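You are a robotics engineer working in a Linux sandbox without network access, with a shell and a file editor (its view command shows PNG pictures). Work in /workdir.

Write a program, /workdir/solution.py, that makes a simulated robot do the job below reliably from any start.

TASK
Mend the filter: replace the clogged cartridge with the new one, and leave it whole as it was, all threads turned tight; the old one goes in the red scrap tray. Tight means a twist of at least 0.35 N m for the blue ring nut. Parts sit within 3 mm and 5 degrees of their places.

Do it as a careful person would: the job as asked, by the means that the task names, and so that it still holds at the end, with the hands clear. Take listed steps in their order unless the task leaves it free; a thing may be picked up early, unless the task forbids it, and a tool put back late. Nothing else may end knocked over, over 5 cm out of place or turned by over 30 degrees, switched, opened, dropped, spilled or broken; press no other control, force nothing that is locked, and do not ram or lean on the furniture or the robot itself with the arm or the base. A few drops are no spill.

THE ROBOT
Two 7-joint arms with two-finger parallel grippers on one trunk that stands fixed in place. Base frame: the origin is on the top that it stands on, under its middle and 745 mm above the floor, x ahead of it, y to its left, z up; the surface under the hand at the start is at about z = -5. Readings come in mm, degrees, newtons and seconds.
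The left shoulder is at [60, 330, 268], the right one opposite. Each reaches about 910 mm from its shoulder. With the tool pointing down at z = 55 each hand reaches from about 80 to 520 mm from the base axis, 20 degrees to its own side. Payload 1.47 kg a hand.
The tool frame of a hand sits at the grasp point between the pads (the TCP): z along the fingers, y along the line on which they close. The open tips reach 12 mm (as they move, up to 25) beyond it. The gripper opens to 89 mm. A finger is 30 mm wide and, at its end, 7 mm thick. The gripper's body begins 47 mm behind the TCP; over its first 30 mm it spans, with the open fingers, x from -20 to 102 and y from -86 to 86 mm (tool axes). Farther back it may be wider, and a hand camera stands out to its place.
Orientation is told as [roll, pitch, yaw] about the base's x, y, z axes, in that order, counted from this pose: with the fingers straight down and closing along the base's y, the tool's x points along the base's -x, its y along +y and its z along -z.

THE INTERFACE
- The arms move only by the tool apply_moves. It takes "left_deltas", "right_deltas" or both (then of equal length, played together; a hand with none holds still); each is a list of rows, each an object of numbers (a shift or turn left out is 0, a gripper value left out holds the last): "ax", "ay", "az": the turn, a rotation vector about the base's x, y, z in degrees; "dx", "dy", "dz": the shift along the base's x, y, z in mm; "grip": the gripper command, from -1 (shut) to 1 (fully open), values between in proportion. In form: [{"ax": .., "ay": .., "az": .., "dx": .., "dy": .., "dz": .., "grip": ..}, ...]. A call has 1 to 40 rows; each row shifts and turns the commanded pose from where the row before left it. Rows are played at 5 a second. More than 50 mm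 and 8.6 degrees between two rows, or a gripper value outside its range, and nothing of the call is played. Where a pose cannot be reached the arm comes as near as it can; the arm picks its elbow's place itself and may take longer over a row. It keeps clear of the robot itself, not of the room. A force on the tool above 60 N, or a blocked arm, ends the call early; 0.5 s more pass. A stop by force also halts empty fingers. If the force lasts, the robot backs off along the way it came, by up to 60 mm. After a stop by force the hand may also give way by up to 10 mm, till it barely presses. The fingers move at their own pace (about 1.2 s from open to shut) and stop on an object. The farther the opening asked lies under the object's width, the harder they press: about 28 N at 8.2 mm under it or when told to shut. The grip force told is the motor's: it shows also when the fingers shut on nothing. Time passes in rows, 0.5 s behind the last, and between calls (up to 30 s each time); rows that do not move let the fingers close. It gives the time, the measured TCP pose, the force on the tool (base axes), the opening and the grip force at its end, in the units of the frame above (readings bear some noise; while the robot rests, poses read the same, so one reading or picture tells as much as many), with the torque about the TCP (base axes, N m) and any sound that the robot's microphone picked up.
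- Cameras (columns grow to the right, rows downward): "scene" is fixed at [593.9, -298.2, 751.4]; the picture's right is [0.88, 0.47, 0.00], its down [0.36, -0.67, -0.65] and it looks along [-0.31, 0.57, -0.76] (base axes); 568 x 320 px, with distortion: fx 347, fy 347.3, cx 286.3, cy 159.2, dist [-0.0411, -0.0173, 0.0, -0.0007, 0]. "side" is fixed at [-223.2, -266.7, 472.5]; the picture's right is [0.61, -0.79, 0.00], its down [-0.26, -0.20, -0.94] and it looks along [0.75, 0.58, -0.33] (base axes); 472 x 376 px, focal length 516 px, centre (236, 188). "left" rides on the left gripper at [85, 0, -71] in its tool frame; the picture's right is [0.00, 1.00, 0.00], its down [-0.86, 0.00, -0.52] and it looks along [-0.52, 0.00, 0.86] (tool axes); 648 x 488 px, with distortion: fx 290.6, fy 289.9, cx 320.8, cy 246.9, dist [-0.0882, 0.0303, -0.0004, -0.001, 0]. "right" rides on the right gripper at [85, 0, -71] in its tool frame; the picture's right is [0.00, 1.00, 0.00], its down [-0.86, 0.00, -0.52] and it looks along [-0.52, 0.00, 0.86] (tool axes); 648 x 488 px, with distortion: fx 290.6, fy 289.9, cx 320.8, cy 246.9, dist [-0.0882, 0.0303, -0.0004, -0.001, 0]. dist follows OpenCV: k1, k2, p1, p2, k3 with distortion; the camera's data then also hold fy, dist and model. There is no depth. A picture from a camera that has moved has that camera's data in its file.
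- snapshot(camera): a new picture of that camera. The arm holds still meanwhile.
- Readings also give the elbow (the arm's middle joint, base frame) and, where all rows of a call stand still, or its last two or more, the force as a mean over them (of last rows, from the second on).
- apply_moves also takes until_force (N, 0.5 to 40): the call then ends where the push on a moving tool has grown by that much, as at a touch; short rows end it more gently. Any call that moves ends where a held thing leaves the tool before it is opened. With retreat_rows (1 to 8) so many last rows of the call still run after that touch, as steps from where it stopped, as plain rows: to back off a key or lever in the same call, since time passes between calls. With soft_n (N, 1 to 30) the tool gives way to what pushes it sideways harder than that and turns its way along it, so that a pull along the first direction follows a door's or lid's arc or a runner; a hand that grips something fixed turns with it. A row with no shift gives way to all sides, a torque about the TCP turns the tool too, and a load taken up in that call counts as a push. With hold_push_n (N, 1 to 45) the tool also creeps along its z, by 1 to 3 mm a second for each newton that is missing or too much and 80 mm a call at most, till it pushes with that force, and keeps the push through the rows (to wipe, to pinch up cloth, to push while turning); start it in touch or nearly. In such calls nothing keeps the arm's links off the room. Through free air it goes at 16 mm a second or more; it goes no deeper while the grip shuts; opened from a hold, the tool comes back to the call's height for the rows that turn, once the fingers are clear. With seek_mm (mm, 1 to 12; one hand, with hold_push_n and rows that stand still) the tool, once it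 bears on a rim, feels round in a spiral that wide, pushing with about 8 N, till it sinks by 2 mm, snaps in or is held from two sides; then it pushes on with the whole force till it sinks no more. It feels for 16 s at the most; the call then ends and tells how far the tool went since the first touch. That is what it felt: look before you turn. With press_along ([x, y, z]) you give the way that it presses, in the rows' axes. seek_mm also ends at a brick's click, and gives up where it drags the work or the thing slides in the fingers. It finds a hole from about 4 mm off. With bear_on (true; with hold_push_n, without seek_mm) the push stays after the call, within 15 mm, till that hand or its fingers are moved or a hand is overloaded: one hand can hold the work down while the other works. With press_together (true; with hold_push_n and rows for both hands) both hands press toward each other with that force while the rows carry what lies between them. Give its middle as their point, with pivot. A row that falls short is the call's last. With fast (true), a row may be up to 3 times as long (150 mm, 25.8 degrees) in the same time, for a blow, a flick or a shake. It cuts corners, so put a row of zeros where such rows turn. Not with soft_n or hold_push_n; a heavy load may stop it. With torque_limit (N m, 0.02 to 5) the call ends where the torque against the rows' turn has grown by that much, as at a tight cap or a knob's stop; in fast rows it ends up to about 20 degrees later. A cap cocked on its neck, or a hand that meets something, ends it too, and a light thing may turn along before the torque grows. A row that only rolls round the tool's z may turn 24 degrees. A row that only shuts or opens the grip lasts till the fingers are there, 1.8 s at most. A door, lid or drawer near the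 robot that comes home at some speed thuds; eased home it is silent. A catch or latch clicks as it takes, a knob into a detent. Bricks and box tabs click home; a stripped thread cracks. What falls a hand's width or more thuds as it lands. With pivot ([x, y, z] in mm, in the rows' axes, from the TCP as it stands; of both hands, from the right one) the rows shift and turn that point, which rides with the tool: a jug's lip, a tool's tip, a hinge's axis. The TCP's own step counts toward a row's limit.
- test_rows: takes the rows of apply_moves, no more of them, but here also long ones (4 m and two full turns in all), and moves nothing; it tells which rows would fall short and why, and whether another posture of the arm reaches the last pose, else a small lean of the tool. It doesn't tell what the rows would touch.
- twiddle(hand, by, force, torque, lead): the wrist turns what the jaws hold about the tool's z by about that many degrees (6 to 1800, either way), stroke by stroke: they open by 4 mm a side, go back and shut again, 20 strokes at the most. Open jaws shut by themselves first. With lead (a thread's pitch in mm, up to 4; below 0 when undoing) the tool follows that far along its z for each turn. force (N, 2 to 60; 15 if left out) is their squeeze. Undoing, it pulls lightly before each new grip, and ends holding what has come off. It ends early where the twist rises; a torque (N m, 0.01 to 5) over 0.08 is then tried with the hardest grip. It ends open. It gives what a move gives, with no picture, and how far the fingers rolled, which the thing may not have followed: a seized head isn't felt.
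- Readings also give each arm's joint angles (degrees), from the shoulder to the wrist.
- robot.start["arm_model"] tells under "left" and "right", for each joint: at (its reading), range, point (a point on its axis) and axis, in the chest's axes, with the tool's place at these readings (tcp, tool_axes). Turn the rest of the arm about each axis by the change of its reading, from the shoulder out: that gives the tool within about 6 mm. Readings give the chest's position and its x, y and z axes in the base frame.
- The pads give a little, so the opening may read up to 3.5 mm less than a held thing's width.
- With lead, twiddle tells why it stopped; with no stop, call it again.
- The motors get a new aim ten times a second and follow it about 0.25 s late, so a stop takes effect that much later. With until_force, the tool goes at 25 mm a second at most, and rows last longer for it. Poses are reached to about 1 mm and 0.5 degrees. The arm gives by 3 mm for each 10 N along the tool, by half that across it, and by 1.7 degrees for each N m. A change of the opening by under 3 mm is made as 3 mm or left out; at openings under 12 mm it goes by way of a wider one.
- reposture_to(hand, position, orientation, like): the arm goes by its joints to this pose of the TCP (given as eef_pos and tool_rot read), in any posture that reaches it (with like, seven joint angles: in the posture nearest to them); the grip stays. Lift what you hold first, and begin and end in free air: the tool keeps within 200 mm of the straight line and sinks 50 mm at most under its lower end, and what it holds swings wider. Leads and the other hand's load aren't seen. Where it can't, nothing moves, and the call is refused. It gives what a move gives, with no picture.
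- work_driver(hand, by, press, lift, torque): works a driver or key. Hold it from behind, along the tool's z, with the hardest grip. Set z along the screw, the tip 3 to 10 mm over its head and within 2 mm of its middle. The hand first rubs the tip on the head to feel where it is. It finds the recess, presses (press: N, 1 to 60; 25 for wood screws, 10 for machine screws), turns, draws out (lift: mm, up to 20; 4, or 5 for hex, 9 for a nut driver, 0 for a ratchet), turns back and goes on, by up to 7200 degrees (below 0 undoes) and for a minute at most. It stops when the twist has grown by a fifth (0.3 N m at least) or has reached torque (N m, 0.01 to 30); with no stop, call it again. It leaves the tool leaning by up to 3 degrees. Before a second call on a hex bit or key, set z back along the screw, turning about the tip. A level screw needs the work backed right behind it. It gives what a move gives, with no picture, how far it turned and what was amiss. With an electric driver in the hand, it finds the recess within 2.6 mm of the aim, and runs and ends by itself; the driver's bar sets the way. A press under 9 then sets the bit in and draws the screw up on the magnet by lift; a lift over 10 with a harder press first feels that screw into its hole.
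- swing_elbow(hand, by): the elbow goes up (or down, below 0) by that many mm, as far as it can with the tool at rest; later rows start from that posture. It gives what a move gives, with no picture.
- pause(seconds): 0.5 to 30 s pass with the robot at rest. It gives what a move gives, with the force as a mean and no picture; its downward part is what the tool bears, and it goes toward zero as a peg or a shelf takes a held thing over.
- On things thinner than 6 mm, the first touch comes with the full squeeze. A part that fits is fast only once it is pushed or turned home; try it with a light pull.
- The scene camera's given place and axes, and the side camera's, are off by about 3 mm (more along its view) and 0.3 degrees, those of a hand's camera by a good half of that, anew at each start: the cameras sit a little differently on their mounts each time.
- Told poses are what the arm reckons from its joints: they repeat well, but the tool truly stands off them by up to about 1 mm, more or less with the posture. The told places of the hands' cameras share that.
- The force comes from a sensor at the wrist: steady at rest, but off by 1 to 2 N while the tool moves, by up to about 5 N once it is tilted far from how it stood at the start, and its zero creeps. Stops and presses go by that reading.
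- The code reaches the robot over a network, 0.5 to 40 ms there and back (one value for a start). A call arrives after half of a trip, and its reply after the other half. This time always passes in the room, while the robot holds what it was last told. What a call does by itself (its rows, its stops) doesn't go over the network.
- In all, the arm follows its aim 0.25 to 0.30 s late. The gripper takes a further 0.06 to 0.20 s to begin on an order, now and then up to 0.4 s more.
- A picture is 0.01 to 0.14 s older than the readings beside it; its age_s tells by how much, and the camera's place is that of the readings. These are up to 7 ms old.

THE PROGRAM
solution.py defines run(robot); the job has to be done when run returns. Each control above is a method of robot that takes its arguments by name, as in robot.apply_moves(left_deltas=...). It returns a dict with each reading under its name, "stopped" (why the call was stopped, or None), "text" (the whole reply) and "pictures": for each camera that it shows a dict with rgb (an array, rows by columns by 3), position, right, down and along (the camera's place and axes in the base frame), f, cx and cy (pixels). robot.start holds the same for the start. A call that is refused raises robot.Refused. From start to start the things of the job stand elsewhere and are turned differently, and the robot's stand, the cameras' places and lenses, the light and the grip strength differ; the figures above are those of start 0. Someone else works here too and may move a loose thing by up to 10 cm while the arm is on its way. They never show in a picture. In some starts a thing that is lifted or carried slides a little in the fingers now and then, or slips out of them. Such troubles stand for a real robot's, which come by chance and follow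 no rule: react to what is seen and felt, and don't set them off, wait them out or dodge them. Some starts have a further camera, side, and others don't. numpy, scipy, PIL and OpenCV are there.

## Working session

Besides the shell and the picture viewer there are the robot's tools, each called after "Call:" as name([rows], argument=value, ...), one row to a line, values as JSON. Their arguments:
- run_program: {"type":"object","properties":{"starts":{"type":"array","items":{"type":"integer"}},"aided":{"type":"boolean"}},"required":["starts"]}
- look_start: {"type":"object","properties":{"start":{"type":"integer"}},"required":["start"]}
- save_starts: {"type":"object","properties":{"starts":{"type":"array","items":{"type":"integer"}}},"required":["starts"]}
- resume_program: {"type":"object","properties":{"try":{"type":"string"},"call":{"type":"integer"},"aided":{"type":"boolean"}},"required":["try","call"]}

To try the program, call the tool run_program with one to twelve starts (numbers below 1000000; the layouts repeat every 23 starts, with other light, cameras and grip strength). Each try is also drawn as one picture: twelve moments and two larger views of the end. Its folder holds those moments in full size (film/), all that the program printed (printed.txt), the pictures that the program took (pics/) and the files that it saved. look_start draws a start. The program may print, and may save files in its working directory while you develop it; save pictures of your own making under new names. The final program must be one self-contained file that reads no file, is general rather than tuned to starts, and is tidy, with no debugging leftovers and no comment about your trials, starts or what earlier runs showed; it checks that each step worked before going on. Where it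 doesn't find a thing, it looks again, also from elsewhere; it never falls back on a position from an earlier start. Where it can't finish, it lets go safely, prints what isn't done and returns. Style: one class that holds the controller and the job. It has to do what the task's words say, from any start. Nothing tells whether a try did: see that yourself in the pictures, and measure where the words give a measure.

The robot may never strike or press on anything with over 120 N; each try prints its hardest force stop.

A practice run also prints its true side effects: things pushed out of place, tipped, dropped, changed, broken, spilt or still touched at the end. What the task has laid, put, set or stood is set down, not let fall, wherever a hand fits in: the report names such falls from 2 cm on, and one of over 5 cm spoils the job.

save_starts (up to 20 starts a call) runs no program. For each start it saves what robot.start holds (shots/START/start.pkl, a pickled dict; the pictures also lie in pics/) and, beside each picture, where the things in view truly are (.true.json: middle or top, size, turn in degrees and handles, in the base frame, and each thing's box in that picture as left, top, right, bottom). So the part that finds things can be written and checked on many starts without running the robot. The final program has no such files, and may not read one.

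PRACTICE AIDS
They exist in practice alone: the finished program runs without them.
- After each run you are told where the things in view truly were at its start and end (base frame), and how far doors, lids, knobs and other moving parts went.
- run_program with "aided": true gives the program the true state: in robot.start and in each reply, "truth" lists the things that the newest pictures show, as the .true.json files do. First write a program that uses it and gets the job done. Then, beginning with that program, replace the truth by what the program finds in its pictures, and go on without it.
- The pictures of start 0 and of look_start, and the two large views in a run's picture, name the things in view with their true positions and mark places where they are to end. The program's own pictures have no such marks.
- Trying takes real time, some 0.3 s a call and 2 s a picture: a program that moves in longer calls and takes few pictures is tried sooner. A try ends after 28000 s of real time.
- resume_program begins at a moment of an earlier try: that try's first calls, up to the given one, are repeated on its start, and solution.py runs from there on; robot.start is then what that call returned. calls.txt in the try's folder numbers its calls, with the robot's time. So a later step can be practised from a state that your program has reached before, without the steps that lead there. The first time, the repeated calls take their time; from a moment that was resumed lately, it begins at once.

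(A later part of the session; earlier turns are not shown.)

```bash
cd /workdir && ls && wc -l src/*.py dev/tail.py && cat src/a_vision.py
```

```text
__pycache__
build.sh
dev
m_scene.png
m_side.png
pics
runs
shots
solution.py
src
start0
summ.py
v.png
v_right.png
v_side.png
  289 src/a_vision.py
  642 src/b_job.py
   48 dev/tail.py
  979 total
"""Replace the clogged cartridge of the limescale filter and screw the filter tight again.

The left hand does the work. It finds each part with its own camera, by fitting the outline of a
model made of stacked drums. The right hand holds the old cartridge when other parts stick on it.
Lengths are in mm, angles in degrees and forces in newtons.
"""
from collections import namedtuple
from itertools import chain

import cv2
import numpy as np
from scipy.optimize import least_squares
from scipy.spatial.transform import Rotation

Drum = namedtuple("Drum", "radius low high paint bore", defaults=(0.0,))
Pose = namedtuple("Pose", "origin axis size")
View = namedtuple("View", "position axes lens slopes grain paints clear")
Outline = namedtuple("Outline", "edge tangent patch paint")

UP = np.array([0.0, 0.0, 1.0])
LEVEL = np.array([1.0, 1.0, 0.0])

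# The parts at nominal size, with heights counted from the rim of the neck of the assembled filter.
# A pile is a tuple of parts that sit on one another, the top one first; they share one pose.
NUT, DOME, SEAL, OLD, NEW, NECK = "ring nut", "dome", "seal disc", "clogged cartridge", "new cartridge", "filter"
SHAPES = {
    NUT: (Drum(26.2, -9, 8, "blue", 22.5), Drum(26.2, 8, 12.2, "blue", 17.2)),
    DOME: (Drum(21.8, 4, 7.4, "white", 13), Drum(16.5, 7.4, 34, "white")),
    SEAL: (Drum(21.8, 0, 3.8, "black", 7.5), Drum(11.5, 3.8, 18, "black", 7.5)),
    OLD: (Drum(17, -84, -6, "brown"), Drum(17.4, -6, -0.8, None), Drum(6.9, -0.8, 26, None)),
    NEW: (Drum(17, -84, -6, "white"), Drum(17.4, -6, -0.8, "green"), Drum(6.9, -0.8, 26, "green")),
    NECK: (Drum(21.7, -15.5, 0, "blue", 19),),
}
SEEN = 0.28  # the likeness from which a part counts as seen


def unit(vector):
    return vector / np.maximum(np.linalg.norm(vector, axis=-1, keepdims=True), 1e-9)


def ramp(value, low, high):
    return np.clip((value - low) / (high - low), 0, 1)


def apart(points, other):
    """The level distance."""
    return np.linalg.norm((points - other)[..., :2], axis=-1)


def grid(reach, step):
    """A level square of points around the origin."""
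    ticks = np.arange(-round(reach / step), round(reach / step) + 1) * step
    return np.stack(np.meshgrid(ticks, ticks, [0.0]), -1)[:, :, 0]


def shape_of(pile, lifted=(), lift=0.0):
    """The drums of a pile, some of its parts lifted; what is sunk in the filter is left out."""
    drums = []
    for name in pile:
        floor = -7 if NECK in pile and name in (OLD, NEW) else -np.inf
        rise = lift if name in lifted else 0
        drums += [drum._replace(low=max(drum.low + rise, floor), high=drum.high + rise)
                  for drum in SHAPES[name] if drum.high + rise > floor + 2]
    return drums


def top_shape(pile):
    """The drums by which a pile's top is found. The dome has play on the parts under it."""
    return shape_of(pile[:pile.index(DOME) + 1] if DOME in pile and NECK in pile else pile)


def make_view(picture):
    """The camera model, the edge maps and the paint maps of a picture."""
    image = cv2.GaussianBlur(picture["rgb"].astype(np.float32), (0, 0), 0.8)
    slopes = [cv2.Sobel(image, cv2.CV_32F, i, 1 - i, scale=1 / 8) for i in (1, 0)]
    doubled = ((slopes[0] + 1j * slopes[1]) ** 2).sum(2)
    doubled /= np.abs(doubled) + 60
    grain = cv2.GaussianBlur(np.dstack([doubled.real, doubled.imag]), (0, 0), 1.0)
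    red, green, blue = cv2.split(image)
    value = image.max(2)
    tint = (value - image.min(2)) / (value + 15)
    redness = (red - green) / (red + 15)
    paints = {
        "blue": ramp((blue - red) / (blue + 15), 0.12, 0.3) * ramp((blue - green) / (blue + 15), 0.0, 0.1),
        "green": ramp((green - np.maximum(red, blue)) / (green + 15), 0.05, 0.18),
        "red": ramp(redness, 0.25, 0.75) * ramp((green - blue) / (np.abs(red - blue) + 15), 0.36, 0.26),
        "white": ramp(tint, 0.38, 0.22) * ramp(value, 60, 100),
        "black": ramp(tint, 0.4, 0.25) * ramp(value, 135, 95),
        "wood": np.maximum(ramp((red - blue) / (red + 15), -0.06, 0.0) * ramp(value, 50, 70), ramp(image.min(2), 200, 220)),
        "brown": ramp((red - blue) / (red + 15), 0.15, 0.3) * ramp(redness, 0.0, 0.1) * ramp(value, 190, 140),
    }
    lens = (picture["f"], picture.get("fy", picture["f"]), picture["cx"], picture["cy"], *picture.get("dist", [0] * 5))
    axes = np.array([picture["right"], picture["down"], picture["along"]], float)
    return View(np.array(picture["position"], float), axes, lens, slopes, grain, paints, np.ones_like(value))


def remount(view, mount):
    """The view with its camera shifted and turned on its mount, along its own axes."""
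    turn = Rotation.from_rotvec(mount[3:], degrees=True).as_matrix()
    return view._replace(position=view.position + mount[:3] @ view.axes, axes=turn.T @ view.axes)


def project(view, points):
    fx, fy, cx, cy, k1, k2, p1, p2, k3 = view.lens
    local = (points - view.position) @ view.axes.T
    depth = np.maximum(local[..., 2], 1.0)
    x, y = local[..., 0] / depth, local[..., 1] / depth
    r2 = np.minimum(x * x + y * y, 2.5)
    radial = 1 + r2 * (k1 + r2 * (k2 + r2 * k3))
    return np.stack([fx * (x * radial + 2 * p1 * x * y + p2 * (r2 + 2 * x * x)) + cx,
                     fy * (y * radial + 2 * p2 * x * y + p1 * (r2 + 2 * y * y)) + cy], -1)


def sample(image, pixels):
    """The image's values at an array of pixels with two leading axes; zero outside it."""
    return cv2.remap(image, np.clip(pixels, -9, 9999).astype(np.float32), None, cv2.INTER_LINEAR)


def hide(view, bodies):
    """The view without the pixels that these convex bodies cover."""
    clear = view.clear.copy()
    for corners in bodies:
        cv2.fillConvexPoly(clear, cv2.convexHull(np.round(project(view, corners)).astype(np.int32)), 0)
    return view._replace(clear=clear)


def circle(radius, height, spacing):
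    """Points on a level circle, and its tangents there."""
    angle = np.linspace(0, 2 * np.pi, max(6, int(2 * np.pi * radius / spacing)), endpoint=False)
    spoke = np.stack([np.cos(angle), np.sin(angle), 0 * angle], 1)
    return radius * spoke + height * UP, np.cross(UP, spoke)


def frame_of(axis, toward):
    side = unit(np.cross(axis, toward + np.array([1e-3, 2e-3, 3e-3])))
    return np.array([np.cross(side, axis), side, axis])


def bodies_of(shape, pose, margin):
    """Points around each drum of a shape."""
    return [pose.origin + pose.size * np.vstack([circle(drum.radius + margin, height, 6)[0] for height in (
        drum.low - margin, drum.high + margin)]) @ frame_of(pose.axis, 0) for drum in shape]


def in_sight(shape, points, eye):
    """Which points no drum hides from the eye, all in the shape's own frame."""
    ray = eye - points
    a, b, c = (ray[:, :2] ** 2).sum(1) + 1e-9, (ray * points)[:, :2].sum(1), (points[:, :2] ** 2).sum(1)
    free = np.ones(len(points), bool)
    for drum in shape:
        root = np.sqrt(np.maximum(b * b - a * (c - (drum.radius - 0.3) ** 2), 0))
        ends = (np.array([[drum.low + 0.3], [drum.high - 0.3]]) - points[:, 2]) / (ray[:, 2] + 1e-9)
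        span = np.array([np.maximum((-b - root) / a, ends.min(0)).clip(0), np.minimum((root - b) / a, ends.max(0))])
        free &= (span[1] <= span[0]) | (a * span ** 2 + 2 * b * span + c < (drum.bore + 0.3) ** 2).all(0)
    return free


def outline(shape, pose, eye, spacing):
    """The points on edges and on painted faces that the eye sees, as offsets from the origin."""
    frame = frame_of(pose.axis, eye - pose.origin)
    eye = frame @ (eye - pose.origin) / pose.size
    edges, patches, paints = [], [], []
    rims = [(radius, end, drum.paint) for drum in shape for end in (drum.low, drum.high)
            for radius in (drum.radius, drum.bore) if radius]
    edges += [circle(*rim[:2], spacing) for rim in rims if rims.count(rim) == 1]
    for drum in shape:
        heights = np.arange(drum.low + spacing / 2, drum.high, spacing)
        near = drum.radius / max(eye[0], drum.radius)
        for sign in (-1, 1):
            flank = drum.radius * np.array([near, sign * np.sqrt(1 - near ** 2), 0])
            edges.append((flank + heights[:, None] * UP, np.tile(UP, (len(heights), 1))))
        if drum.paint:
            belts = np.linspace(drum.low, drum.high, 3 + int((drum.high - drum.low) / (5 * spacing)))[1:-1]
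            rings = [(drum.radius, height) for height in belts]
            rings += [(max(drum.radius - 3, (drum.radius + drum.bore) / 2), end) for end in (drum.low, drum.high)]
            patches.append(np.vstack([circle(*ring, 2 * spacing)[0] for ring in rings]))
            paints += [drum.paint] * len(patches[-1])
    edge, tangent = (np.vstack(column) for column in zip(*edges))
    patch = np.vstack(patches)
    seen, shown = in_sight(shape, edge, eye), in_sight(shape, patch, eye)
    return Outline(pose.size * edge[seen] @ frame, tangent[seen] @ frame,
                   pose.size * patch[shown] @ frame, np.array(paints)[shown])


def normals(view, points, tangents):
    along = unit(project(view, points + 0.2 * tangents) - project(view, points))
    return along[:, ::-1] * [1, -1]


def likeness(shape, pose, view, shifts=np.zeros((1, 3)), spacing=3.0):
    """How well, from 0 to 1, edges and paint agree with the shape, for each shift of its pose."""
    def mean(values, pixels):
        weights = sample(view.clear, pixels)
        return (values * weights).sum(1) / np.maximum(weights.sum(1), 0.3 * weights.shape[1])

    line = outline(shape, pose, view.position, spacing)
    origins = (pose.origin + shifts)[:, None]
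    nx, ny = normals(view, pose.origin + line.edge, line.tangent).T
    pixels = project(view, origins + line.edge)
    grain = sample(view.grain, pixels)
    score = mean(grain[..., 0] * (nx * nx - ny * ny) + grain[..., 1] * 2 * nx * ny, pixels).clip(0)
    for paint in set(line.paint):
        pixels = project(view, origins + line.patch[line.paint == paint])
        score *= mean(sample(view.paints[paint], pixels), pixels) ** (1 / len(set(line.paint)))
    return score


def search(shape, guesses, views, reach):
    """The best (likeness, pose) among the guessed poses, each shifted level by up to reach."""
    def best(pose, shifts, spacing):
        scores = np.mean([likeness(shape, pose, view, shifts, spacing) for view in views], 0)
        return scores.max(), pose._replace(origin=pose.origin + shifts[scores.argmax()])

    cells, coarse, fine = (grid(*span).reshape(-1, 3) for span in ((reach, 80), (min(reach, 40), 3), (2.5, 0.5)))
    found = [best(pose._replace(origin=pose.origin + cell), coarse, 6.0) for pose in guesses for cell in cells]
    found.sort(key=lambda item: -item[0])
    return max((best(pose, fine, 3.0) for _, pose in found[:8]), key=lambda item: item[0])


def nearest_edges(view, pixels, across, reach):
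    """For each pixel, a strong edge close by along its normal, and the weight of that edge."""
    steps = np.arange(-reach - 1, reach + 1.1, 0.25)
    spots = pixels[:, None] + steps[:, None] * across[:, None]
    slope = sum(sample(view.slopes[i], spots) * across[:, i, None, None] for i in (0, 1))
    strength = cv2.GaussianBlur(np.linalg.norm(slope, axis=2), (9, 1), 1.5)
    peaks = strength[:, 1:-1] * (strength[:, 1:-1] > np.maximum(strength[:, :-2], strength[:, 2:]))
    pick = np.arange(len(pixels)), (np.sqrt(peaks) * np.exp(-(steps[1:-1] / reach) ** 2)).argmax(1)
    return spots[:, 1:-1][pick], ramp(peaks[pick], 2, 16) * sample(view.clear, pixels[None])[0]


def refine(shape, pose, views, shift, lean=(0, 0, 0), growth=0.0, slack=0.0):
    """Fit the pose to the edges in the views; return it and a correction of the camera's mount.

    shift, lean, growth and slack tell how far its origin, axis and size and the mount may be off.
    """
    def unpack(values):
        change = np.zeros(len(spread))
        change[spread > 0] = values * spread[spread > 0]
        return change[:3], Rotation.from_rotvec(change[3:6], degrees=True).as_matrix(), 1 + change[6], change[7:]

    def pixels_of(values):
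        offset, turn, scale, mount = unpack(values)
        return [project(remount(view, mount), pose.origin + offset + scale * line.edge @ turn.T)
                for view, line in zip(views, lines)]

    def misfit(values, goals, reach):
        errors = np.concatenate([((pixels - goal) * across).sum(1) * weight for pixels, across, (goal, weight)
                                 in zip(pixels_of(values), acrosses, goals)])
        return np.concatenate([np.sign(errors) * np.sqrt(np.log1p((errors / (0.3 * reach)) ** 2)), values])

    spread = np.array([*shift, *lean, growth] + [slack] * 3 + [slack / 10] * 3, float)
    lines = [outline(shape, pose, view.position, 2.0) for view in views]
    acrosses = [normals(view, pose.origin + line.edge, line.tangent) for view, line in zip(views, lines)]
    values = np.zeros((spread > 0).sum())
    for reach in (5, 3, 2, 2):
        goals = [nearest_edges(*each, reach) for each in zip(views, pixels_of(values), acrosses)]
        values = least_squares(misfit, values, args=(goals, reach), max_nfev=25).x
    offset, turn, scale, mount = unpack(values)
    return Pose(pose.origin + offset, turn @ pose.axis, pose.size * scale), mount


def find_tray(view, centre):
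    """The middle of the red tray in the level plane through centre, or None."""
    step = 3
    plane = centre + grid(480, step)
    red = sample(view.paints["red"] * view.clear, project(view, plane))
    squares = []
    for level in (0.2, 0.35, 0.5, 0.65, 0.8):
        mask = cv2.morphologyEx((red > level).astype(np.uint8), cv2.MORPH_OPEN, np.ones((3, 3)))
        for contour in cv2.findContours(mask, cv2.RETR_EXTERNAL, cv2.CHAIN_APPROX_SIMPLE)[0]:
            middle, sides, _ = cv2.minAreaRect(contour)
            if 110 < step * min(sides) and step * max(sides) < 220:
                fill = (cv2.contourArea(contour) + cv2.contourArea(cv2.convexHull(contour))) / 2 / max(sides) ** 2
                squares.append((fill, plane[0, 0] + step * np.array([*middle, 0])))
    fill, middle = max(squares, key=lambda item: item[0], default=(0, None))
    return middle if fill > 0.6 else None


def room_map(view, centre):
    """Points of the level plane through centre, and how far around each the table looks bare."""
    step = 2
    plane = centre + grid(480, step)
    contrast = np.sqrt(sum(slope ** 2 for slope in view.slopes).sum(2))
    plain = (contrast < 20) * view.paints["wood"] * view.clear
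    _, labels, stats, _ = cv2.connectedComponentsWithStats((sample(plain, project(view, plane)) < 0.6).astype(np.uint8))
    bare = (labels == 0) | (stats[labels, cv2.CC_STAT_AREA] < 30)
    room = step * cv2.distanceTransform(bare.astype(np.uint8), cv2.DIST_L2, 5)
    _, labels, stats, _ = cv2.connectedComponentsWithStats((room > 20).astype(np.uint8))
    return plane, room * (stats[labels, cv2.CC_STAT_AREA] * step ** 2 > 170 ** 2)
```

```bash
cd /workdir && cat src/b_job.py | head -420
```

```text
# Where the fingertips go on each part, and how wide it is there.
GRIPS = {NUT: (-5.5, 52.5), DOME: (12, 32), SEAL: (7.5, 23.2), OLD: (3, 14), NEW: (3, 14)}
# How far over its seat each part first meets the one below, if it misses the opening.
MOUTHS = {NEW: 84, SEAL: 26, DOME: 22, NUT: 45}
NECK_HEIGHT = 118  # of its rim over the table
TRAY_FLOOR = 4
LEFT_BASE, RIGHT_BASE = np.array([60.0, 330.0, 0.0]), np.array([60.0, -330.0, 0.0])
LOOKOUTS = (((265, 150, 450), -130), ((300, -10, 430), -120), ((400, 280, 430), -130), ((330, 130, 400), 40))
HANDOVER = np.array([340.0, 130.0, 390.0])
HANDOVER_BEARING = 70  # the way that the right hand points there
OPEN = 89
PROBES = ((0, 0), (1.2, 0), (-1.2, 0), (0, 1.2), (0, -1.2), (2.4, 0), (-2.4, 0), (1.3, 1.3), (-1.3, 1.3), (1.3, -1.3), (-1.3, -1.3))


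def tip_length(gap):
    """How far the fingertips reach beyond the grasp point at this opening."""
    return np.sqrt(55 ** 2 - (gap / 2 - 9) ** 2) - 30


def turn_of(angles):
    return Rotation.from_euler("xyz", angles, degrees=True)


def yaw_for(point, wrist):
    """The left hand's yaw over a point, with its last joint at about this angle."""
    x, y, _ = point - LEFT_BASE
    return np.degrees(np.arctan2(y, x)) + 180 + wrist


def heading(angle):
    return np.array([np.cos(np.radians(angle)), np.sin(np.radians(angle)), 0.0])


def row(shift=(0, 0, 0), turn=(0, 0, 0)):
    return dict(zip(("dx", "dy", "dz", "ax", "ay", "az"), map(float, (*shift, *turn))))


def grip_order(gap):
    return float(np.clip(2 * gap / OPEN - 1, -1, 1))


class FilterMender:
    """Drives the arms and does the job. A step that did not work raises RuntimeError."""

    def __init__(self, robot):
        self.robot = robot
        self.reading = robot.start
        self.aim = np.array([*self.reading["left_eef_pos"], *self.reading["left_tool_rot"]])  # as commanded
        self.mount = np.zeros(6)  # the left camera's error on its mount
        self.size = 1.0
        self.table = -5.0
        self.tray = None
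        self.rear = None  # the way from the filter to the leaflet behind it
        self.overview = None
        self.piles = {}  # the pose of each pile that the left hand does not hold
        self.load = ()  # the pile that it holds,
        self.hold = None  # and that pile's pose in the hand
        self.helper = None  # where the right hand is: "rest", "in" (at the handover) or "aside"
        self.scrapped = False
        self.tight = False

    # ---- The arms

    def read(self, name, hand="left"):
        return np.array(self.reading[f"{hand}_{name}"])

    def push(self):
        """The upward force on the left hand."""
        return self.reading.get("left_mean force", self.reading["left_wrist_force"])[2]

    def play(self, rows, hand="left", **limits):
        """Play the rows, and tell whether they ran to their end."""
        for first in range(0, len(rows), 40):
            self.reading = self.robot.apply_moves(**{f"{hand}_deltas": rows[first:first + 40]}, **limits)
            if self.reading["stopped"]:
                return False
        return True

    def grip(self, gap, hand="left"):
        self.play([{"grip": grip_order(gap)}, {}], hand)
        return self.read("finger_gap", hand)

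    def measured(self):
        """The left hand's pose, with its yaw unwrapped by the wrist's angle."""
        pose = np.concatenate([self.read("eef_pos"), self.read("tool_rot")])
        pose[5] += 360 * np.round((yaw_for(pose[:3], self.read("joint angles")[6]) - pose[5]) / 360)
        return pose

    def move(self, position=None, angles=None, step=30.0, turn=8.0, gap=None, settle=True, **limits):
        """Move the left hand; return False where one of the limits stopped it."""
        start = self.aim
        goal = np.concatenate([start[:3] if position is None else position, start[3:] if angles is None else angles])
        change = goal - start
        count = int(np.ceil(max(np.linalg.norm(change[:3]) / step, np.linalg.norm(change[3:]) / turn, 1)))
        path = np.linspace(start, goal, count + 1)
        radii = apart(path[:, :3], LEFT_BASE)
        path[:, :3] += unit((path[:, :3] - LEFT_BASE) * LEVEL) * (min(radii[0], radii[-1], 260) - radii).clip(0)[:, None]
        rows = [row(b[:3] - a[:3], (turn_of(b[3:]) * turn_of(a[3:]).inv()).as_rotvec(degrees=True))
                for a, b in zip(path, path[1:])]
        if gap is not None:
            rows[0]["grip"] = grip_order(gap)
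        through = self.play(rows + [{}, {}] * settle, **limits)
        reason = self.reading["stopped"] or ""
        if through:
            self.aim = goal
        elif "row's line" in self.reading["text"]:
            self.aim = start + change * ((self.read("eef_pos") - start[:3]) @ change[:3]) / (change[:3] @ change[:3])
        else:
            self.aim = self.measured()
        self.check_load(reason)
        if not through and not limits:
            raise RuntimeError(f"the left arm was stopped: {reason}")
        if through and not limits and np.linalg.norm(self.read("eef_pos") - goal[:3]) > 15:
            self.aim = self.measured()
            raise RuntimeError("the left arm fell short")
        return through

    def lift(self, height, **options):
        return self.move(self.aim[:3] + height * UP, **options)

    def roll(self, angle, turn=23.0, **options):
        return self.move(angles=self.aim[3:] + angle * UP, turn=turn, **options)

    def reposture(self, hand, position, angles, like):
        angles = (np.array(angles, float) + 180) % 360 - 180
        self.reading = self.robot.reposture_to(hand=hand, position=list(map(float, position)),
                                               orientation=angles.tolist(), like=list(map(float, like)))
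        if self.reading["stopped"]:
            raise RuntimeError(f"the {hand} arm was stopped: {self.reading['stopped']}")

    def safe_height(self):
        """The height at which the left hand and its load pass over the filter."""
        hanging = self.depth(self.load) - self.hold.origin[2] if self.load else 0
        return self.table + (NECK_HEIGHT + 36) * self.size + 22 + max(hanging, 20)

    def travel(self, point, yaw, height=0.0, gap=None):
        """Rise clear of the work, and go over a point."""
        height = max(height, self.safe_height())
        if self.aim[2] < self.safe_height() - 3:
            self.lift(self.safe_height() - self.aim[2], settle=False)
        self.move(point * LEVEL + height * UP, [0, 0, yaw], gap=gap)

    def steer(self, hold, point, yaw, lever=0.0, **options):
        """Bring a pose held in the hand upright to a point; return the level error at lever along its axis."""
        angles = [np.degrees(np.arctan2(hold.axis[1], hold.axis[2])), -np.degrees(np.arcsin(hold.axis[0])), yaw]
        if not self.move(point - turn_of(angles).apply(hold.origin), angles, **options):
            raise RuntimeError("something is in the way")
        now = self.from_hand(hold)
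        return (now.origin + lever * now.axis - point) * LEVEL

    def from_hand(self, pose):
        turn = turn_of(self.read("tool_rot"))
        return pose._replace(origin=self.read("eef_pos") + turn.apply(pose.origin), axis=turn.apply(pose.axis))

    def to_hand(self, pose):
        turn = turn_of(self.read("tool_rot")).inv()
        return pose._replace(origin=turn.apply(pose.origin - self.read("eef_pos")), axis=turn.apply(pose.axis))

    # ---- What is where

    def pile_with(self, name):
        return next(pile for pile in self.piles if name in pile)

    def depth(self, pile):
        """How far an upright pile reaches below its origin."""
        return -SHAPES[pile[-1]][0].low * self.size

    def check_load(self, reason):
        if self.load and ("left the tool" in reason or self.read("finger_gap") < 0.5 * GRIPS[self.load[0]][1]):
            name = self.load[0]
            self.unload()
            raise RuntimeError(f"the {name} slipped out of the fingers")

    def unload(self):
        self.piles[self.load] = self.from_hand(self.hold)
        self.load = ()

    def clearance(self, point, yaw):
        """How far the hand's body, low over a point, stays from the tall things around it."""
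        tall = [(np.zeros(3), 70), (LEFT_BASE, 90)]
        tall += [(pose.origin, 30) for pile, pose in self.piles.items()
                 if {NECK, OLD, NEW} & set(pile) and apart(pose.origin, point) > 20]
        tall += [(self.piles[self.pile_with(NECK)].origin + 150 * self.rear + along * np.cross(UP, self.rear), 0)
                 for along in range(-280, 161, 40)]
        places, radii = map(np.array, zip(*tall))
        local = turn_of([0, 0, -yaw]).apply(places - point)[:, :2]
        return (np.linalg.norm(local - np.clip(local, [-115, -86], [50, 86]), axis=1) - radii).min()

    def wrist_for(self, point):
        """The wrist angle with which to reach down to a point."""
        if point[2] > HANDOVER[2] - 60:
            return 105
        if point[2] > self.table + 105 * self.size:
            return -90
        return max((-90, -60, -120, -30, -150, 30, 60, 90, 120, 150),
                   key=lambda wrist: min(self.clearance(point, yaw_for(point, wrist)), 30))

    # ---- Looking

    def look(self, at_load=False):
        """A view from the left hand, without the gripper and, unless wanted, without its load."""
        view = remount(make_view(self.robot.snapshot(camera="left")["pictures"]["left"]), self.mount)
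        gap = self.read("finger_gap")
        sections = ((tip_length(gap) + 1, 11, gap / 2 + 9), (tip_length(gap) - 30, 17, gap / 2 + 24), (-47, 17, 90))
        finger = np.array([[x, y, -z] for z, half, outer in sections for x in (-half, half) for y in (gap / 2 - 1, outer)])
        body = np.array([[x, y, 47] for x in (-38, 20) for y in (-90, 90)])
        turn = turn_of(self.read("tool_rot"))
        view = hide(view, [self.read("eef_pos") + turn.apply(part) for part in (finger, finger * [1, -1, 1], body)])
        if self.load and not at_load:
            view = hide(view, bodies_of(shape_of(self.load), self.from_hand(self.hold), 2))
        return view

    def lookouts(self):
        """Views of the whole work place, from one place after another."""
        for place, wrist in LOOKOUTS:
            place = np.array(place, float)
            self.travel(place, yaw_for(place, wrist), place[2])
            yield self.look()

    def guesses(self, pile, point):
        """The poses in which a pile may stand at a point."""
        if NECK in pile:
            sizes = [self.size] if self.mount.any() else [0.93, 1.0, 1.07]
            return [Pose(point * LEVEL + (self.table + NECK_HEIGHT * size) * UP, UP, size) for size in sizes]
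        return [Pose(point * LEVEL + (self.table + 2 + self.depth(pile)) * UP, UP, self.size)]

    def find(self, pile, view):
        """Search the whole work place for a pile, in this view first and then from elsewhere."""
        for view in chain([view], self.lookouts()):
            score, pose = search(top_shape(pile), self.guesses(pile, HANDOVER), [view], 400)
            if score > SEEN:
                return pose
        raise RuntimeError(f"the {pile[-1]} is nowhere to be seen")

    def find_tray(self, view):
        for view in chain([view], self.lookouts()):
            middle = find_tray(view, HANDOVER * LEVEL + (self.table + 20) * UP)
            if middle is not None:
                return middle
        raise RuntimeError("the scrap tray is nowhere to be seen")

    def views_around(self, pile, wrists, height=0.0):
        """Views of a pile from above, one for each wrist angle."""
        point = self.piles[pile].origin
        height = max(height, point[2] + 80)
        for wrist in wrists:
            yaw = yaw_for(point, wrist)
            place = point + (35 * heading(yaw) if self.load else 0)
            if self.aim[2] > self.safe_height() - 3 and abs(yaw - self.aim[5]) > 100:
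                self.roll(yaw_for(self.aim[:3], wrist) - self.aim[5], settle=False)
            self.travel(place, yaw, height, gap=None if self.load else OPEN)
            yield self.look()

    def locate(self, pile):
        """Measure a pile from two opposite sides, so that the camera's errors cancel; end over it."""
        shape = top_shape(pile)
        for _ in range(4):
            pose = self.piles[pile]
            wrist = self.wrist_for(pose.origin)
            views = list(self.views_around(pile, (wrist - 180 * np.sign(wrist), wrist)))
            _, pose = search(shape, [pose._replace(origin=pose.origin + rise * UP) for rise in range(-8, 9, 4)], views, 12)
            pose, _ = refine(shape, pose, views, (5, 5, 5))
            if min(likeness(shape, pose, view)[0] for view in views) > SEEN:
                self.piles[pile] = pose
                return pose
            self.piles[pile] = self.find(pile, views[-1])
        raise RuntimeError(f"the {pile[0]} cannot be made out")

    def survey(self):
        """Find the things, and measure the filter's size and the camera's error on it."""
        self.overview = next(self.lookouts())
        pile = (NUT, DOME, SEAL, OLD, NECK)
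        shape = top_shape(pile)
        view = self.overview
        for _ in range(3):
            self.piles[pile] = pose = self.find(pile, view)
            views = [*self.views_around(pile, (-90, 90), 280), *self.views_around(pile, (150, 30, -90))]
            heights = [pose._replace(origin=pose.origin + rise * UP) for rise in range(-20, 21, 4)]
            _, pose = search(shape, heights, views, 18)
            pose, mount = refine(shape, pose, views, (5, 5, 8), growth=0.05, slack=1.5)
            view = views[-1]
            if min(likeness(shape, pose, remount(each, mount))[0] for each in views) > SEEN:
                break
        else:
            raise RuntimeError("the filter cannot be made out")
        self.piles[pile], self.mount, self.size = pose, mount, pose.size
        self.table = pose.origin[2] - NECK_HEIGHT * pose.size
        self.overview = remount(self.overview, mount)
        self.piles[NEW, ] = self.find((NEW,), self.overview)
        self.tray = self.find_tray(self.overview)
        rear = unit(np.cross(self.tray - self.piles[NEW, ].origin, UP))
        self.rear = rear * np.sign(rear @ (pose.origin - LEFT_BASE / 2))

    def free_spot(self, view, near):
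        """The bare place on the table that lies nearest to a point and has room for the hand, or None."""
        filter_place = self.piles[self.pile_with(NECK)].origin
        plane, room = room_map(view, filter_place * LEVEL + self.table * UP)
        free = (room > 55) & ((plane - filter_place) @ self.rear < 0) & (apart(plane, self.tray) > 150)
        free &= (apart(plane, LEFT_BASE) > 220) & (apart(plane, LEFT_BASE) < 520) & (apart(plane, 0) > 190) & (plane[..., 0] > 130)
        for pile, pose in self.piles.items():
            free &= apart(plane, pose.origin) > (145 if {NECK, OLD, NEW} & set(pile) else 85)
        return plane[free][apart(plane[free], near).argmin()] if free.any() else None

    def recheck_hold(self):
        """See whether the load has slid in the fingers since it was gripped, and allow for that."""
        shape = shape_of(self.load)
        view = self.hand_view()
        now, _ = refine(shape, self.hold, [view], (2, 1, 2), (0, 2, 0))
        self.note("hold", now.origin - self.hold.origin, now.axis - self.hold.axis, likeness(shape, self.hold, view), likeness(shape, now, view))

    def note(self, *what):
        pass

    def hand_view(self):
        """A view of the load, in the hand's own frame."""
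        view = self.look(at_load=True)
        turn = turn_of(self.read("tool_rot")).inv()
        return view._replace(position=turn.apply(view.position - self.read("eef_pos")), axes=turn.apply(view.axes))

    # ---- Taking and putting

    def grasp(self, pile):
        """Grip the top part of an upright pile from above."""
        tips, width = np.array(GRIPS[pile[0]]) * self.size
        pose = self.locate(pile)
        hold = Pose(-(tips + tip_length(width)) * UP, UP, self.size)
        yaw = self.aim[5]
        error = self.steer(hold, pose.origin + 42 * UP, yaw, gap=width + 26)
        error = self.steer(hold, pose.origin - error + 4 * UP, yaw, step=5, until_force=8)
        self.steer(hold, pose.origin - error, yaw, step=2, until_force=8)
        if abs(self.grip(0) - width) > 3:
            self.grip(width + 26)
            raise RuntimeError(f"the fingers missed the {pile[0]}")
        hold = self.to_hand(pose)
        self.hold = hold._replace(origin=hold.origin * [1, 0, 1], axis=unit(hold.axis * [1, 0, 1]))

    def pull_off(self, pile):
        """Draw the gripped top part off its pile, and see which parts come with it."""
        pose = self.piles[pile]
        self.lift(16, step=4, until_force=30)
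        self.lift(40, step=8)
        view = self.look()
        lift = (self.from_hand(self.hold).origin - pose.origin)[2] / self.size
        count = max(range(1, len(pile)), key=lambda n: search(shape_of(pile, pile[:n], lift), [pose], [view], 3)[0])
        self.load = pile[:count]
        self.piles[pile[count:]] = self.piles.pop(pile)
        if OLD in self.load:
            self.lift(45, step=8)

    def pick(self, pile):
        self.grasp(pile)
        del self.piles[pile]
        self.load = pile
        self.lift(20, step=6, settle=False)

    def release(self):
        gap = self.read("finger_gap")
        self.unload()
        self.grip(gap + 20)
        self.lift(45, step=15, settle=False)

    def set_down(self, point):
        """Stand the load on the surface at a point, by touch."""
        self.recheck_hold()
        rest = point + self.depth(self.load) * UP
        self.steer(self.hold, rest + 20 * UP, self.aim[5], settle=False)
        if self.lift(-32, step=2.5, until_force=4):
            raise RuntimeError(f"nothing bears the {self.load[0]}")
        self.note("rest", self.from_hand(self.hold).origin - rest)
        if self.from_hand(self.hold).origin[2] > rest[2] + 10:
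            raise RuntimeError(f"something is in the way of the {self.load[0]}")
        self.release()

    def park(self):
        """Stand the load on a bare place of the table."""
        spot = self.free_spot(self.overview, self.piles[self.pile_with(NECK)].origin)
        lookouts = self.lookouts()
        for _ in LOOKOUTS:
            if spot is None:
                self.overview = next(lookouts)
                spot = self.free_spot(self.overview, self.piles[self.pile_with(NECK)].origin)
                continue
            self.travel(spot, yaw_for(spot, self.wrist_for(spot)))
            planned, spot = spot, self.free_spot(self.look(), spot)
            if spot is not None and apart(spot, planned) < 10:
                return self.set_down(spot)
        raise RuntimeError("there is no room on the table")

    def scrap(self):
        """Stand the old cartridge in the middle of the scrap tray."""
        for _ in range(3):
            yaw = yaw_for(self.tray, -90)
            self.travel(self.tray + 30 * heading(yaw), yaw, self.safe_height() + 40)
            planned, self.tray = self.tray, self.find_tray(self.look())
            if apart(self.tray, planned) < 15:
                break
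        self.travel(self.tray, yaw_for(self.tray, -90))
        self.set_down(self.tray * LEVEL + (self.table + TRAY_FLOOR) * UP)
        place = self.locate((OLD,)).origin
        self.tray = self.find_tray(self.look())
        self.scrapped = apart(place, self.tray) < 50

    # ---- The right hand

    def move_helper(self, rows):
        if not self.play(rows + [{}], "right"):
            raise RuntimeError(f"the right arm was stopped: {self.reading['stopped']}")

    def slide_helper(self, back):
        """Move the right hand straight to the handover, or this far short of it."""
        shift = HANDOVER - 40 * UP - back * heading(HANDOVER_BEARING) - self.read("eef_pos", "right")
        self.move_helper([row(shift / 6)] * 6)

    def swing_helper(self, angle):
        """Turn the right arm about its base."""
        path = [turn_of([0, 0, part]).apply(self.read("eef_pos", "right") - RIGHT_BASE) for part in np.linspace(0, angle, 11)]
        self.move_helper([row(b - a, angle / 10 * UP) for a, b in zip(path, path[1:])])
```

```bash
cd /workdir && sed -n 420,650p src/b_job.py; cat dev/tail.py; cat dev/lg.sh; cat build.sh; cat dev/data.py; ls runs
```

```text
    def send_helper(self, place):
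        """Bring the right hand to one of its places, by way of a point short of the handover."""
        before, self.helper = self.helper, place
        if before == place:
            return
        if before == "in":
            self.slide_helper(120)
        if place == "rest":
            self.reposture("right", [260, -420, 420], [0, 0, 30], [-25, -30, 0, 130, 0, 80, 125])
        elif place == "aside":
            self.swing_helper(-40)
        elif before == "aside":
            self.swing_helper(40)
        else:
            self.reposture("right", HANDOVER - 40 * UP - 120 * heading(HANDOVER_BEARING),
                           [0, 90, HANDOVER_BEARING - 180], [36, -47, 11, 165, 138, 41, -137])
        if place == "in":
            self.slide_helper(0)

    def helper_holds(self):
        return abs(self.read("finger_gap", "right") - 34.5 * self.size) < 5

    def hand_over(self):
        """Give the old cartridge to the right hand, and pull off what sticks on it."""
        self.travel(HANDOVER, HANDOVER_BEARING + 180, HANDOVER[2])
        self.recheck_hold()
        self.steer(self.hold, HANDOVER, HANDOVER_BEARING + 180)
        self.send_helper("in")
        self.grip(0, "right")
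        if not self.helper_holds():
            raise RuntimeError("the right hand missed the old cartridge")
        self.unload()
        self.pull_off(self.pile_with(OLD))

    def take_from_helper(self):
        """Take the top part of what the right hand holds."""
        self.travel(self.aim[:3], self.aim[5], HANDOVER[2] + 80)
        self.travel(HANDOVER, HANDOVER_BEARING, HANDOVER[2] + 80)
        self.send_helper("in")
        pile = self.pile_with(OLD)
        self.grasp(pile)
        if pile != (OLD,):
            return self.pull_off(pile)
        self.load = pile
        del self.piles[pile]

    # ---- Work on the filter

    def bear_down(self, depth):
        """Press the gripped filter on the table, so that it does not turn with the nut.

        The arm springs outward as it gives, so the aim is drawn in toward its base as well.
        """
        self.move(self.aim[:3] - depth * (UP + 0.25 * unit((self.aim[:3] - LEFT_BASE) * LEVEL)), step=2)

    def regrip_nut(self, wrist, height):
        """Let go of the nut, wind the wrist to this angle, and grip the nut again at this height."""
        width = GRIPS[NUT][1] * self.size
        centre = self.read("eef_pos") * LEVEL + height * UP
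        self.grip(width + 14)
        self.roll(30 * round((wrist - self.read("joint angles")[6]) / 30), settle=False)
        self.move(self.aim[:3] + (centre - self.read("eef_pos")) * [0.7, 0.7, 1], settle=False)
        if abs(self.grip(0) - width) > 3:
            self.grip(width + 26)
            raise RuntimeError("the fingers missed the ring nut")

    def unscrew(self, pile):
        """Turn the gripped nut until it lifts off its thread."""
        height = self.read("eef_pos")[2]
        self.bear_down(4)
        self.roll(30, turn=3, torque_limit=1.5)
        self.bear_down(-4)
        for stroke in range(9):
            self.regrip_nut(-135, height + 0.7)
            self.roll(270)
            height += 1.5 * (stroke < 4)
            if stroke >= 3:
                if self.lift(7, step=1.5, until_force=5) and self.push() > -4 and self.read("eef_pos")[2] > height + 4:
                    self.load = (NUT,)
                    self.piles[pile[1:]] = self.piles.pop(pile)
                    self.lift(45, step=10, settle=False)
                    return
                self.lift(height - self.aim[2])
        raise RuntimeError("the ring nut does not come off")

    def twist_on(self):
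        """Turn the nut on by a little, and return the twist that it then bears."""
        self.roll(-1.5, turn=1)
        twists = [self.read("torque")[2]]
        for _ in range(2):
            self.reading = self.robot.pause(seconds=0.5)
            twists.append(self.read("torque")[2])
        return np.median(twists)

    def tighten(self):
        """Run the gripped nut down its thread, and pull it tight."""
        for _ in range(10):
            self.regrip_nut(135, self.read("eef_pos")[2])
            self.bear_down(1.5)
            if self.move(self.aim[:3] - 1.2 * UP, self.aim[3:] - 210 * UP, torque_limit=0.22):
                continue
            self.bear_down(9)
            twists = [0.2]
            while 0.12 < max(twists[-2:]) < 0.6 and len(twists) < 14:
                twists.append(self.twist_on())
            self.note("twists", np.array(twists))
            self.bear_down(-7)
            if max(twists) >= 0.6 or len(twists) == 14 and np.median(twists[-5:]) > 0.42:
                self.tight = True
                self.grip(OPEN)
                self.lift(50, step=15, settle=False)
                return
        self.grip(OPEN)
        raise RuntimeError("the ring nut does not get tight")

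    def fit(self):
        """Put the load on the filter: feel for the opening, then press it home."""
        below = self.pile_with(NECK)
        seat = self.locate(below).origin
        self.recheck_hold()
        yaw, lever = self.aim[5], -self.depth(self.load)
        mouth = MOUTHS[self.load[-1]] * self.size
        entered = {NEW: 81, SEAL: 23, DOME: 11, NUT: 11}[self.load[-1]] * self.size

        def height():
            return self.from_hand(self.hold).origin[2] - seat[2]

        self.travel(seat, yaw)
        error = self.steer(self.hold, seat + (mouth + 14) * UP, yaw, lever, step=15)
        for probe in PROBES:
            point = seat + turn_of([0, 0, yaw]).apply([*probe, 0])
            for rise in (9, 6):
                error = self.steer(self.hold, point - error + (mouth + rise) * UP, yaw, lever, step=3)
            self.move(self.aim[:3] - (height() - min(entered - 6, 4) + 6) * UP, step=2, until_force=3.5)
            self.note("touch", probe, height(), entered)
            if height() < entered:
                break
            self.lift(mouth + 12 - height(), step=8, settle=False)
        else:
            raise RuntimeError(f"the {self.load[-1]} does not go on the filter")
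        if NUT not in self.load:
            inward = UP + 0.02 * unit((seat - LEFT_BASE) * LEVEL)
            if height() > 12:
                self.move(self.aim[:3] - (height() - 4) * inward, step=4, until_force=25)
            for force in (8, 16, 24):
                if height() > 1.2:
                    self.move(self.aim[:3] - (height() + 14) * inward, step=1.5, until_force=force)
                    self.note("pressed", force, height())
                if height() < 2.5:
                    break
            else:
                raise RuntimeError(f"the {self.load[-1]} does not go home")
        self.piles[self.load + below] = self.piles.pop(below)
        placed, self.load = self.load, ()
        if NUT in placed:
            self.tighten()
        else:
            self.grip(self.read("finger_gap") + 20)
            self.lift(45, step=15, settle=False)

    # ---- The job

    def prepare(self):
        """Put the right arm aside and bring the left one into its working posture."""
        rise = 420 - self.read("eef_pos", "right")[2]
        self.move_helper([row(rise / 5 * UP)] * 5)
        self.send_helper("rest")
        self.lift(420 - self.aim[2], settle=False)
        place, wrist = LOOKOUTS[0]
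        yaw = yaw_for(np.array(place), wrist)
        self.reposture("left", place, [0, 0, yaw], [180 + wrist - yaw, -15, 0, 70, 0, 85, wrist])
        self.aim = np.array([*place, 0, 0, yaw])

    def advance(self):
        """Do the next step of the job, as things stand."""
        mounted = self.pile_with(NECK)
        if self.helper_holds() and not self.load:
            self.take_from_helper()
        elif self.helper_holds() and OLD not in self.load:
            self.send_helper("aside")
            self.park()
        elif self.helper != "rest":
            self.grip(OPEN, "right")
            self.send_helper("rest")
        elif self.load == (OLD,):
            self.scrap()
        elif OLD in self.load:
            self.hand_over()
        elif self.load and self.scrapped:
            self.fit()
        elif self.load:
            self.park()
        elif OLD in mounted:
            self.grasp(mounted)
            self.unscrew(mounted) if NUT in mounted else self.pull_off(mounted)
        elif not self.scrapped:
            self.pick(self.pile_with(OLD))
        elif NUT in mounted:
            self.grasp(mounted)
            self.tighten()
        else:
            self.pick(self.pile_with(next(name for name in (NEW, SEAL, DOME, NUT) if name not in mounted)))

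    def mend(self):
        self.prepare()
        self.survey()
        setbacks = 0
        while not self.tight:
            try:
                self.advance()
            except (RuntimeError, self.robot.Refused) as trouble:
                print(trouble)
                self.note("TROUBLE", trouble)
                setbacks += 1
                if setbacks > 2:
                    raise
        self.locate(self.pile_with(NECK))
        self.lift(100)


def run(robot):
    FilterMender(robot).mend()


# ================= dev only =================
import pickle, sys, traceback
np.set_printoptions(precision=2, suppress=True, linewidth=250)
LOG = open('log.txt', 'w')
def log(*a): print(*[round(float(x), 2) if isinstance(x, (float, np.floating)) else x for x in a], file=LOG, flush=True)
TN = {NUT: 'blue ring nut', DOME: 'white filter dome', SEAL: 'black seal disc', OLD: 'clogged cartridge', NEW: 'new cartridge', NECK: 'limescale filter', 'tray': 'red scrap tray', 'spares': 'spares tray'}
def callers():
    return '/'.join(f.name for f in traceback.extract_stack() if hasattr(FilterMender, f.name) and f.name not in ('mend', 'advance', 'play', 'move', 'look', 'note', '__call__', '__init__'))
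class Tap:
    def __init__(s, robot): s.r = robot; s.start = robot.start; s.Refused = robot.Refused; s.n = 0; s.shots = []; s.T = {}; s.job = None
    def __getattr__(s, name):
        def call(**kw):
            s.n += 1
            r = getattr(s.r, name)(**kw)
            if name == 'snapshot':
                c = kw['camera']; q = dict(r['pictures'][c]); q['rgb'] = cv2.imencode('.jpg', q['rgb'][..., ::-1], [cv2.IMWRITE_JPEG_QUALITY, 97, cv2.IMWRITE_JPEG_SAMPLING_FACTOR, cv2.IMWRITE_JPEG_SAMPLING_FACTOR_444])[1]
                j = s.job
                s.shots.append(dict(tag=callers(), n=s.n, cam=c, pic=q, truth=r.get('truth'), read={k: v for k, v in j.reading.items() if k.startswith(('left', 'right', 'time'))},
                                    mount=j.mount, size=j.size, table=j.table, load=j.load, hold=j.hold and tuple(j.hold), piles={k: tuple(v) for k, v in j.piles.items()}))
                for t in r.get('truth') or []:
                    if t['name'] in TN.values():
                        d = [int(x) for x in (*t['centre'][:2], *t['foot_top_z'], t['yaw'], t['tilt'])]
                        if s.T.get(t['name']) != d: log('      true', t['name'], d)
                        s.T[t['name']] = d
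            else:
                h = 'right' if 'right_deltas' in kw or kw.get('hand') == 'right' else 'left'
                extra = [l[:110] for l in r['text'].split('\n') if l and not l.startswith(('left_', 'right_', 'chest', 'time')) and 'joints allow' not in l]
                log(f'#{s.n}', callers(), h[0], 't%.0f' % r['time'], r[h + '_eef_pos'], r[h + '_tool_rot'], 'F', [round(x, 1) for x in r.get(h + '_mean force', r[h + '_wrist_force'])], 'T', r[h + '_torque'][2], 'gap', r[h + '_finger_gap'], 'j7 %.0f' % r[h + '_joint angles'][6], *extra)
            return r
        return call
_search, _refine = search, refine
def search(shape, guesses, views, reach, *a, **k):
    r = _search(shape, guesses, views, reach, *a, **k); log('   search', reach, r[0], r[1].origin, r[1].axis); return r
def refine(shape, pose, views, *a, **k):
    p, m = _refine(shape, pose, views, *a, **k)
    if len(views) > 1: log('   refine', p.origin, p.size, m if m.any() else '', np.array([likeness(shape, p, remount(v, m))[0] for v in views]))
    return p, m
class Dev(FilterMender):
    def note(s, *a): log('  *', *a)
    def advance(s):
        log('== load', s.load, 'mounted', [p for p in s.piles if NECK in p]); return super().advance()
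def run(robot):
    tap = Tap(robot); tap.job = Dev(tap)
    try: tap.job.mend()
    except Exception as e: log(traceback.format_exc()); print('EXC', repr(e))
    finally: pickle.dump(tap.shots, open('shots.pkl', 'wb'))
# lg.sh run regex [n]  : compact log lines
grep -h -E "$2" /workdir/runs/$1/log.txt | sed -E 's/stopped in row [0-9]+ \((left|right) hand\): the/STOP/; s/ on the tool changed by as much.*//; s/, /,/g; s/  +/ /g' | cut -c1-${4:-150} | head -${3:-40}
cd /workdir
if [ "$1" = dev ]; then cat src/a_vision.py src/b_job.py dev/tail.py $2 > solution.py; else cat src/a_vision.py src/b_job.py > solution.py; fi
python3 -m pyflakes solution.py 2>/dev/null || python3 -m py_compile solution.py
import pickle, cv2, numpy as np, glob
def load(run):
    S=pickle.load(open(f'/workdir/runs/{run}/shots.pkl','rb'))
    for s in S:
        s['pic']=dict(s['pic']); s['pic']['rgb']=cv2.imdecode(s['pic']['rgb'],1)[...,::-1].copy()
        s['T']={t['name']:t for t in (s['truth'] or [])}
    return S
def get(S,tag,i=0): return [s for s in S if s['tag']==tag][i]
def mont(ims,cols,out,sc=1,labels=None):
    o=[]
    for i,im in enumerate(ims):
        im=cv2.resize(np.ascontiguousarray(im[...,::-1]),None,fx=sc,fy=sc,interpolation=cv2.INTER_CUBIC if sc>1 else cv2.INTER_AREA)
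        if labels:
            cv2.putText(im,labels[i],(3,14),0,0.45,(0,0,0),3); cv2.putText(im,labels[i],(3,14),0,0.45,(0,255,255),1)
        o.append(im)
    H=max(i.shape[0] for i in o); W=max(i.shape[1] for i in o)
    o=[cv2.copyMakeBorder(i,0,H-i.shape[0],0,W-i.shape[1],0) for i in o]
    while len(o)%cols: o.append(o[0]*0)
    cv2.imwrite(out,np.vstack([np.hstack(o[i:i+cols]) for i in range(0,len(o),cols)]))
003_start0
004_start0
005_start0
006_start0
006_start14
006_start21
007_start0
007_start14
007_start21
008_start0
009_start0
010_start0
010_start11
010_start12
010_start13
010_start15
010_start19
010_start21
010_start5
011_start0
012_start11
013_start13
013_start15
013_start21
013_start23
014_start23
015_start24
015_start25
015_start26
015_start27
015_start28
015_start29
015_start30
015_start31
015_start32
015_start33
```

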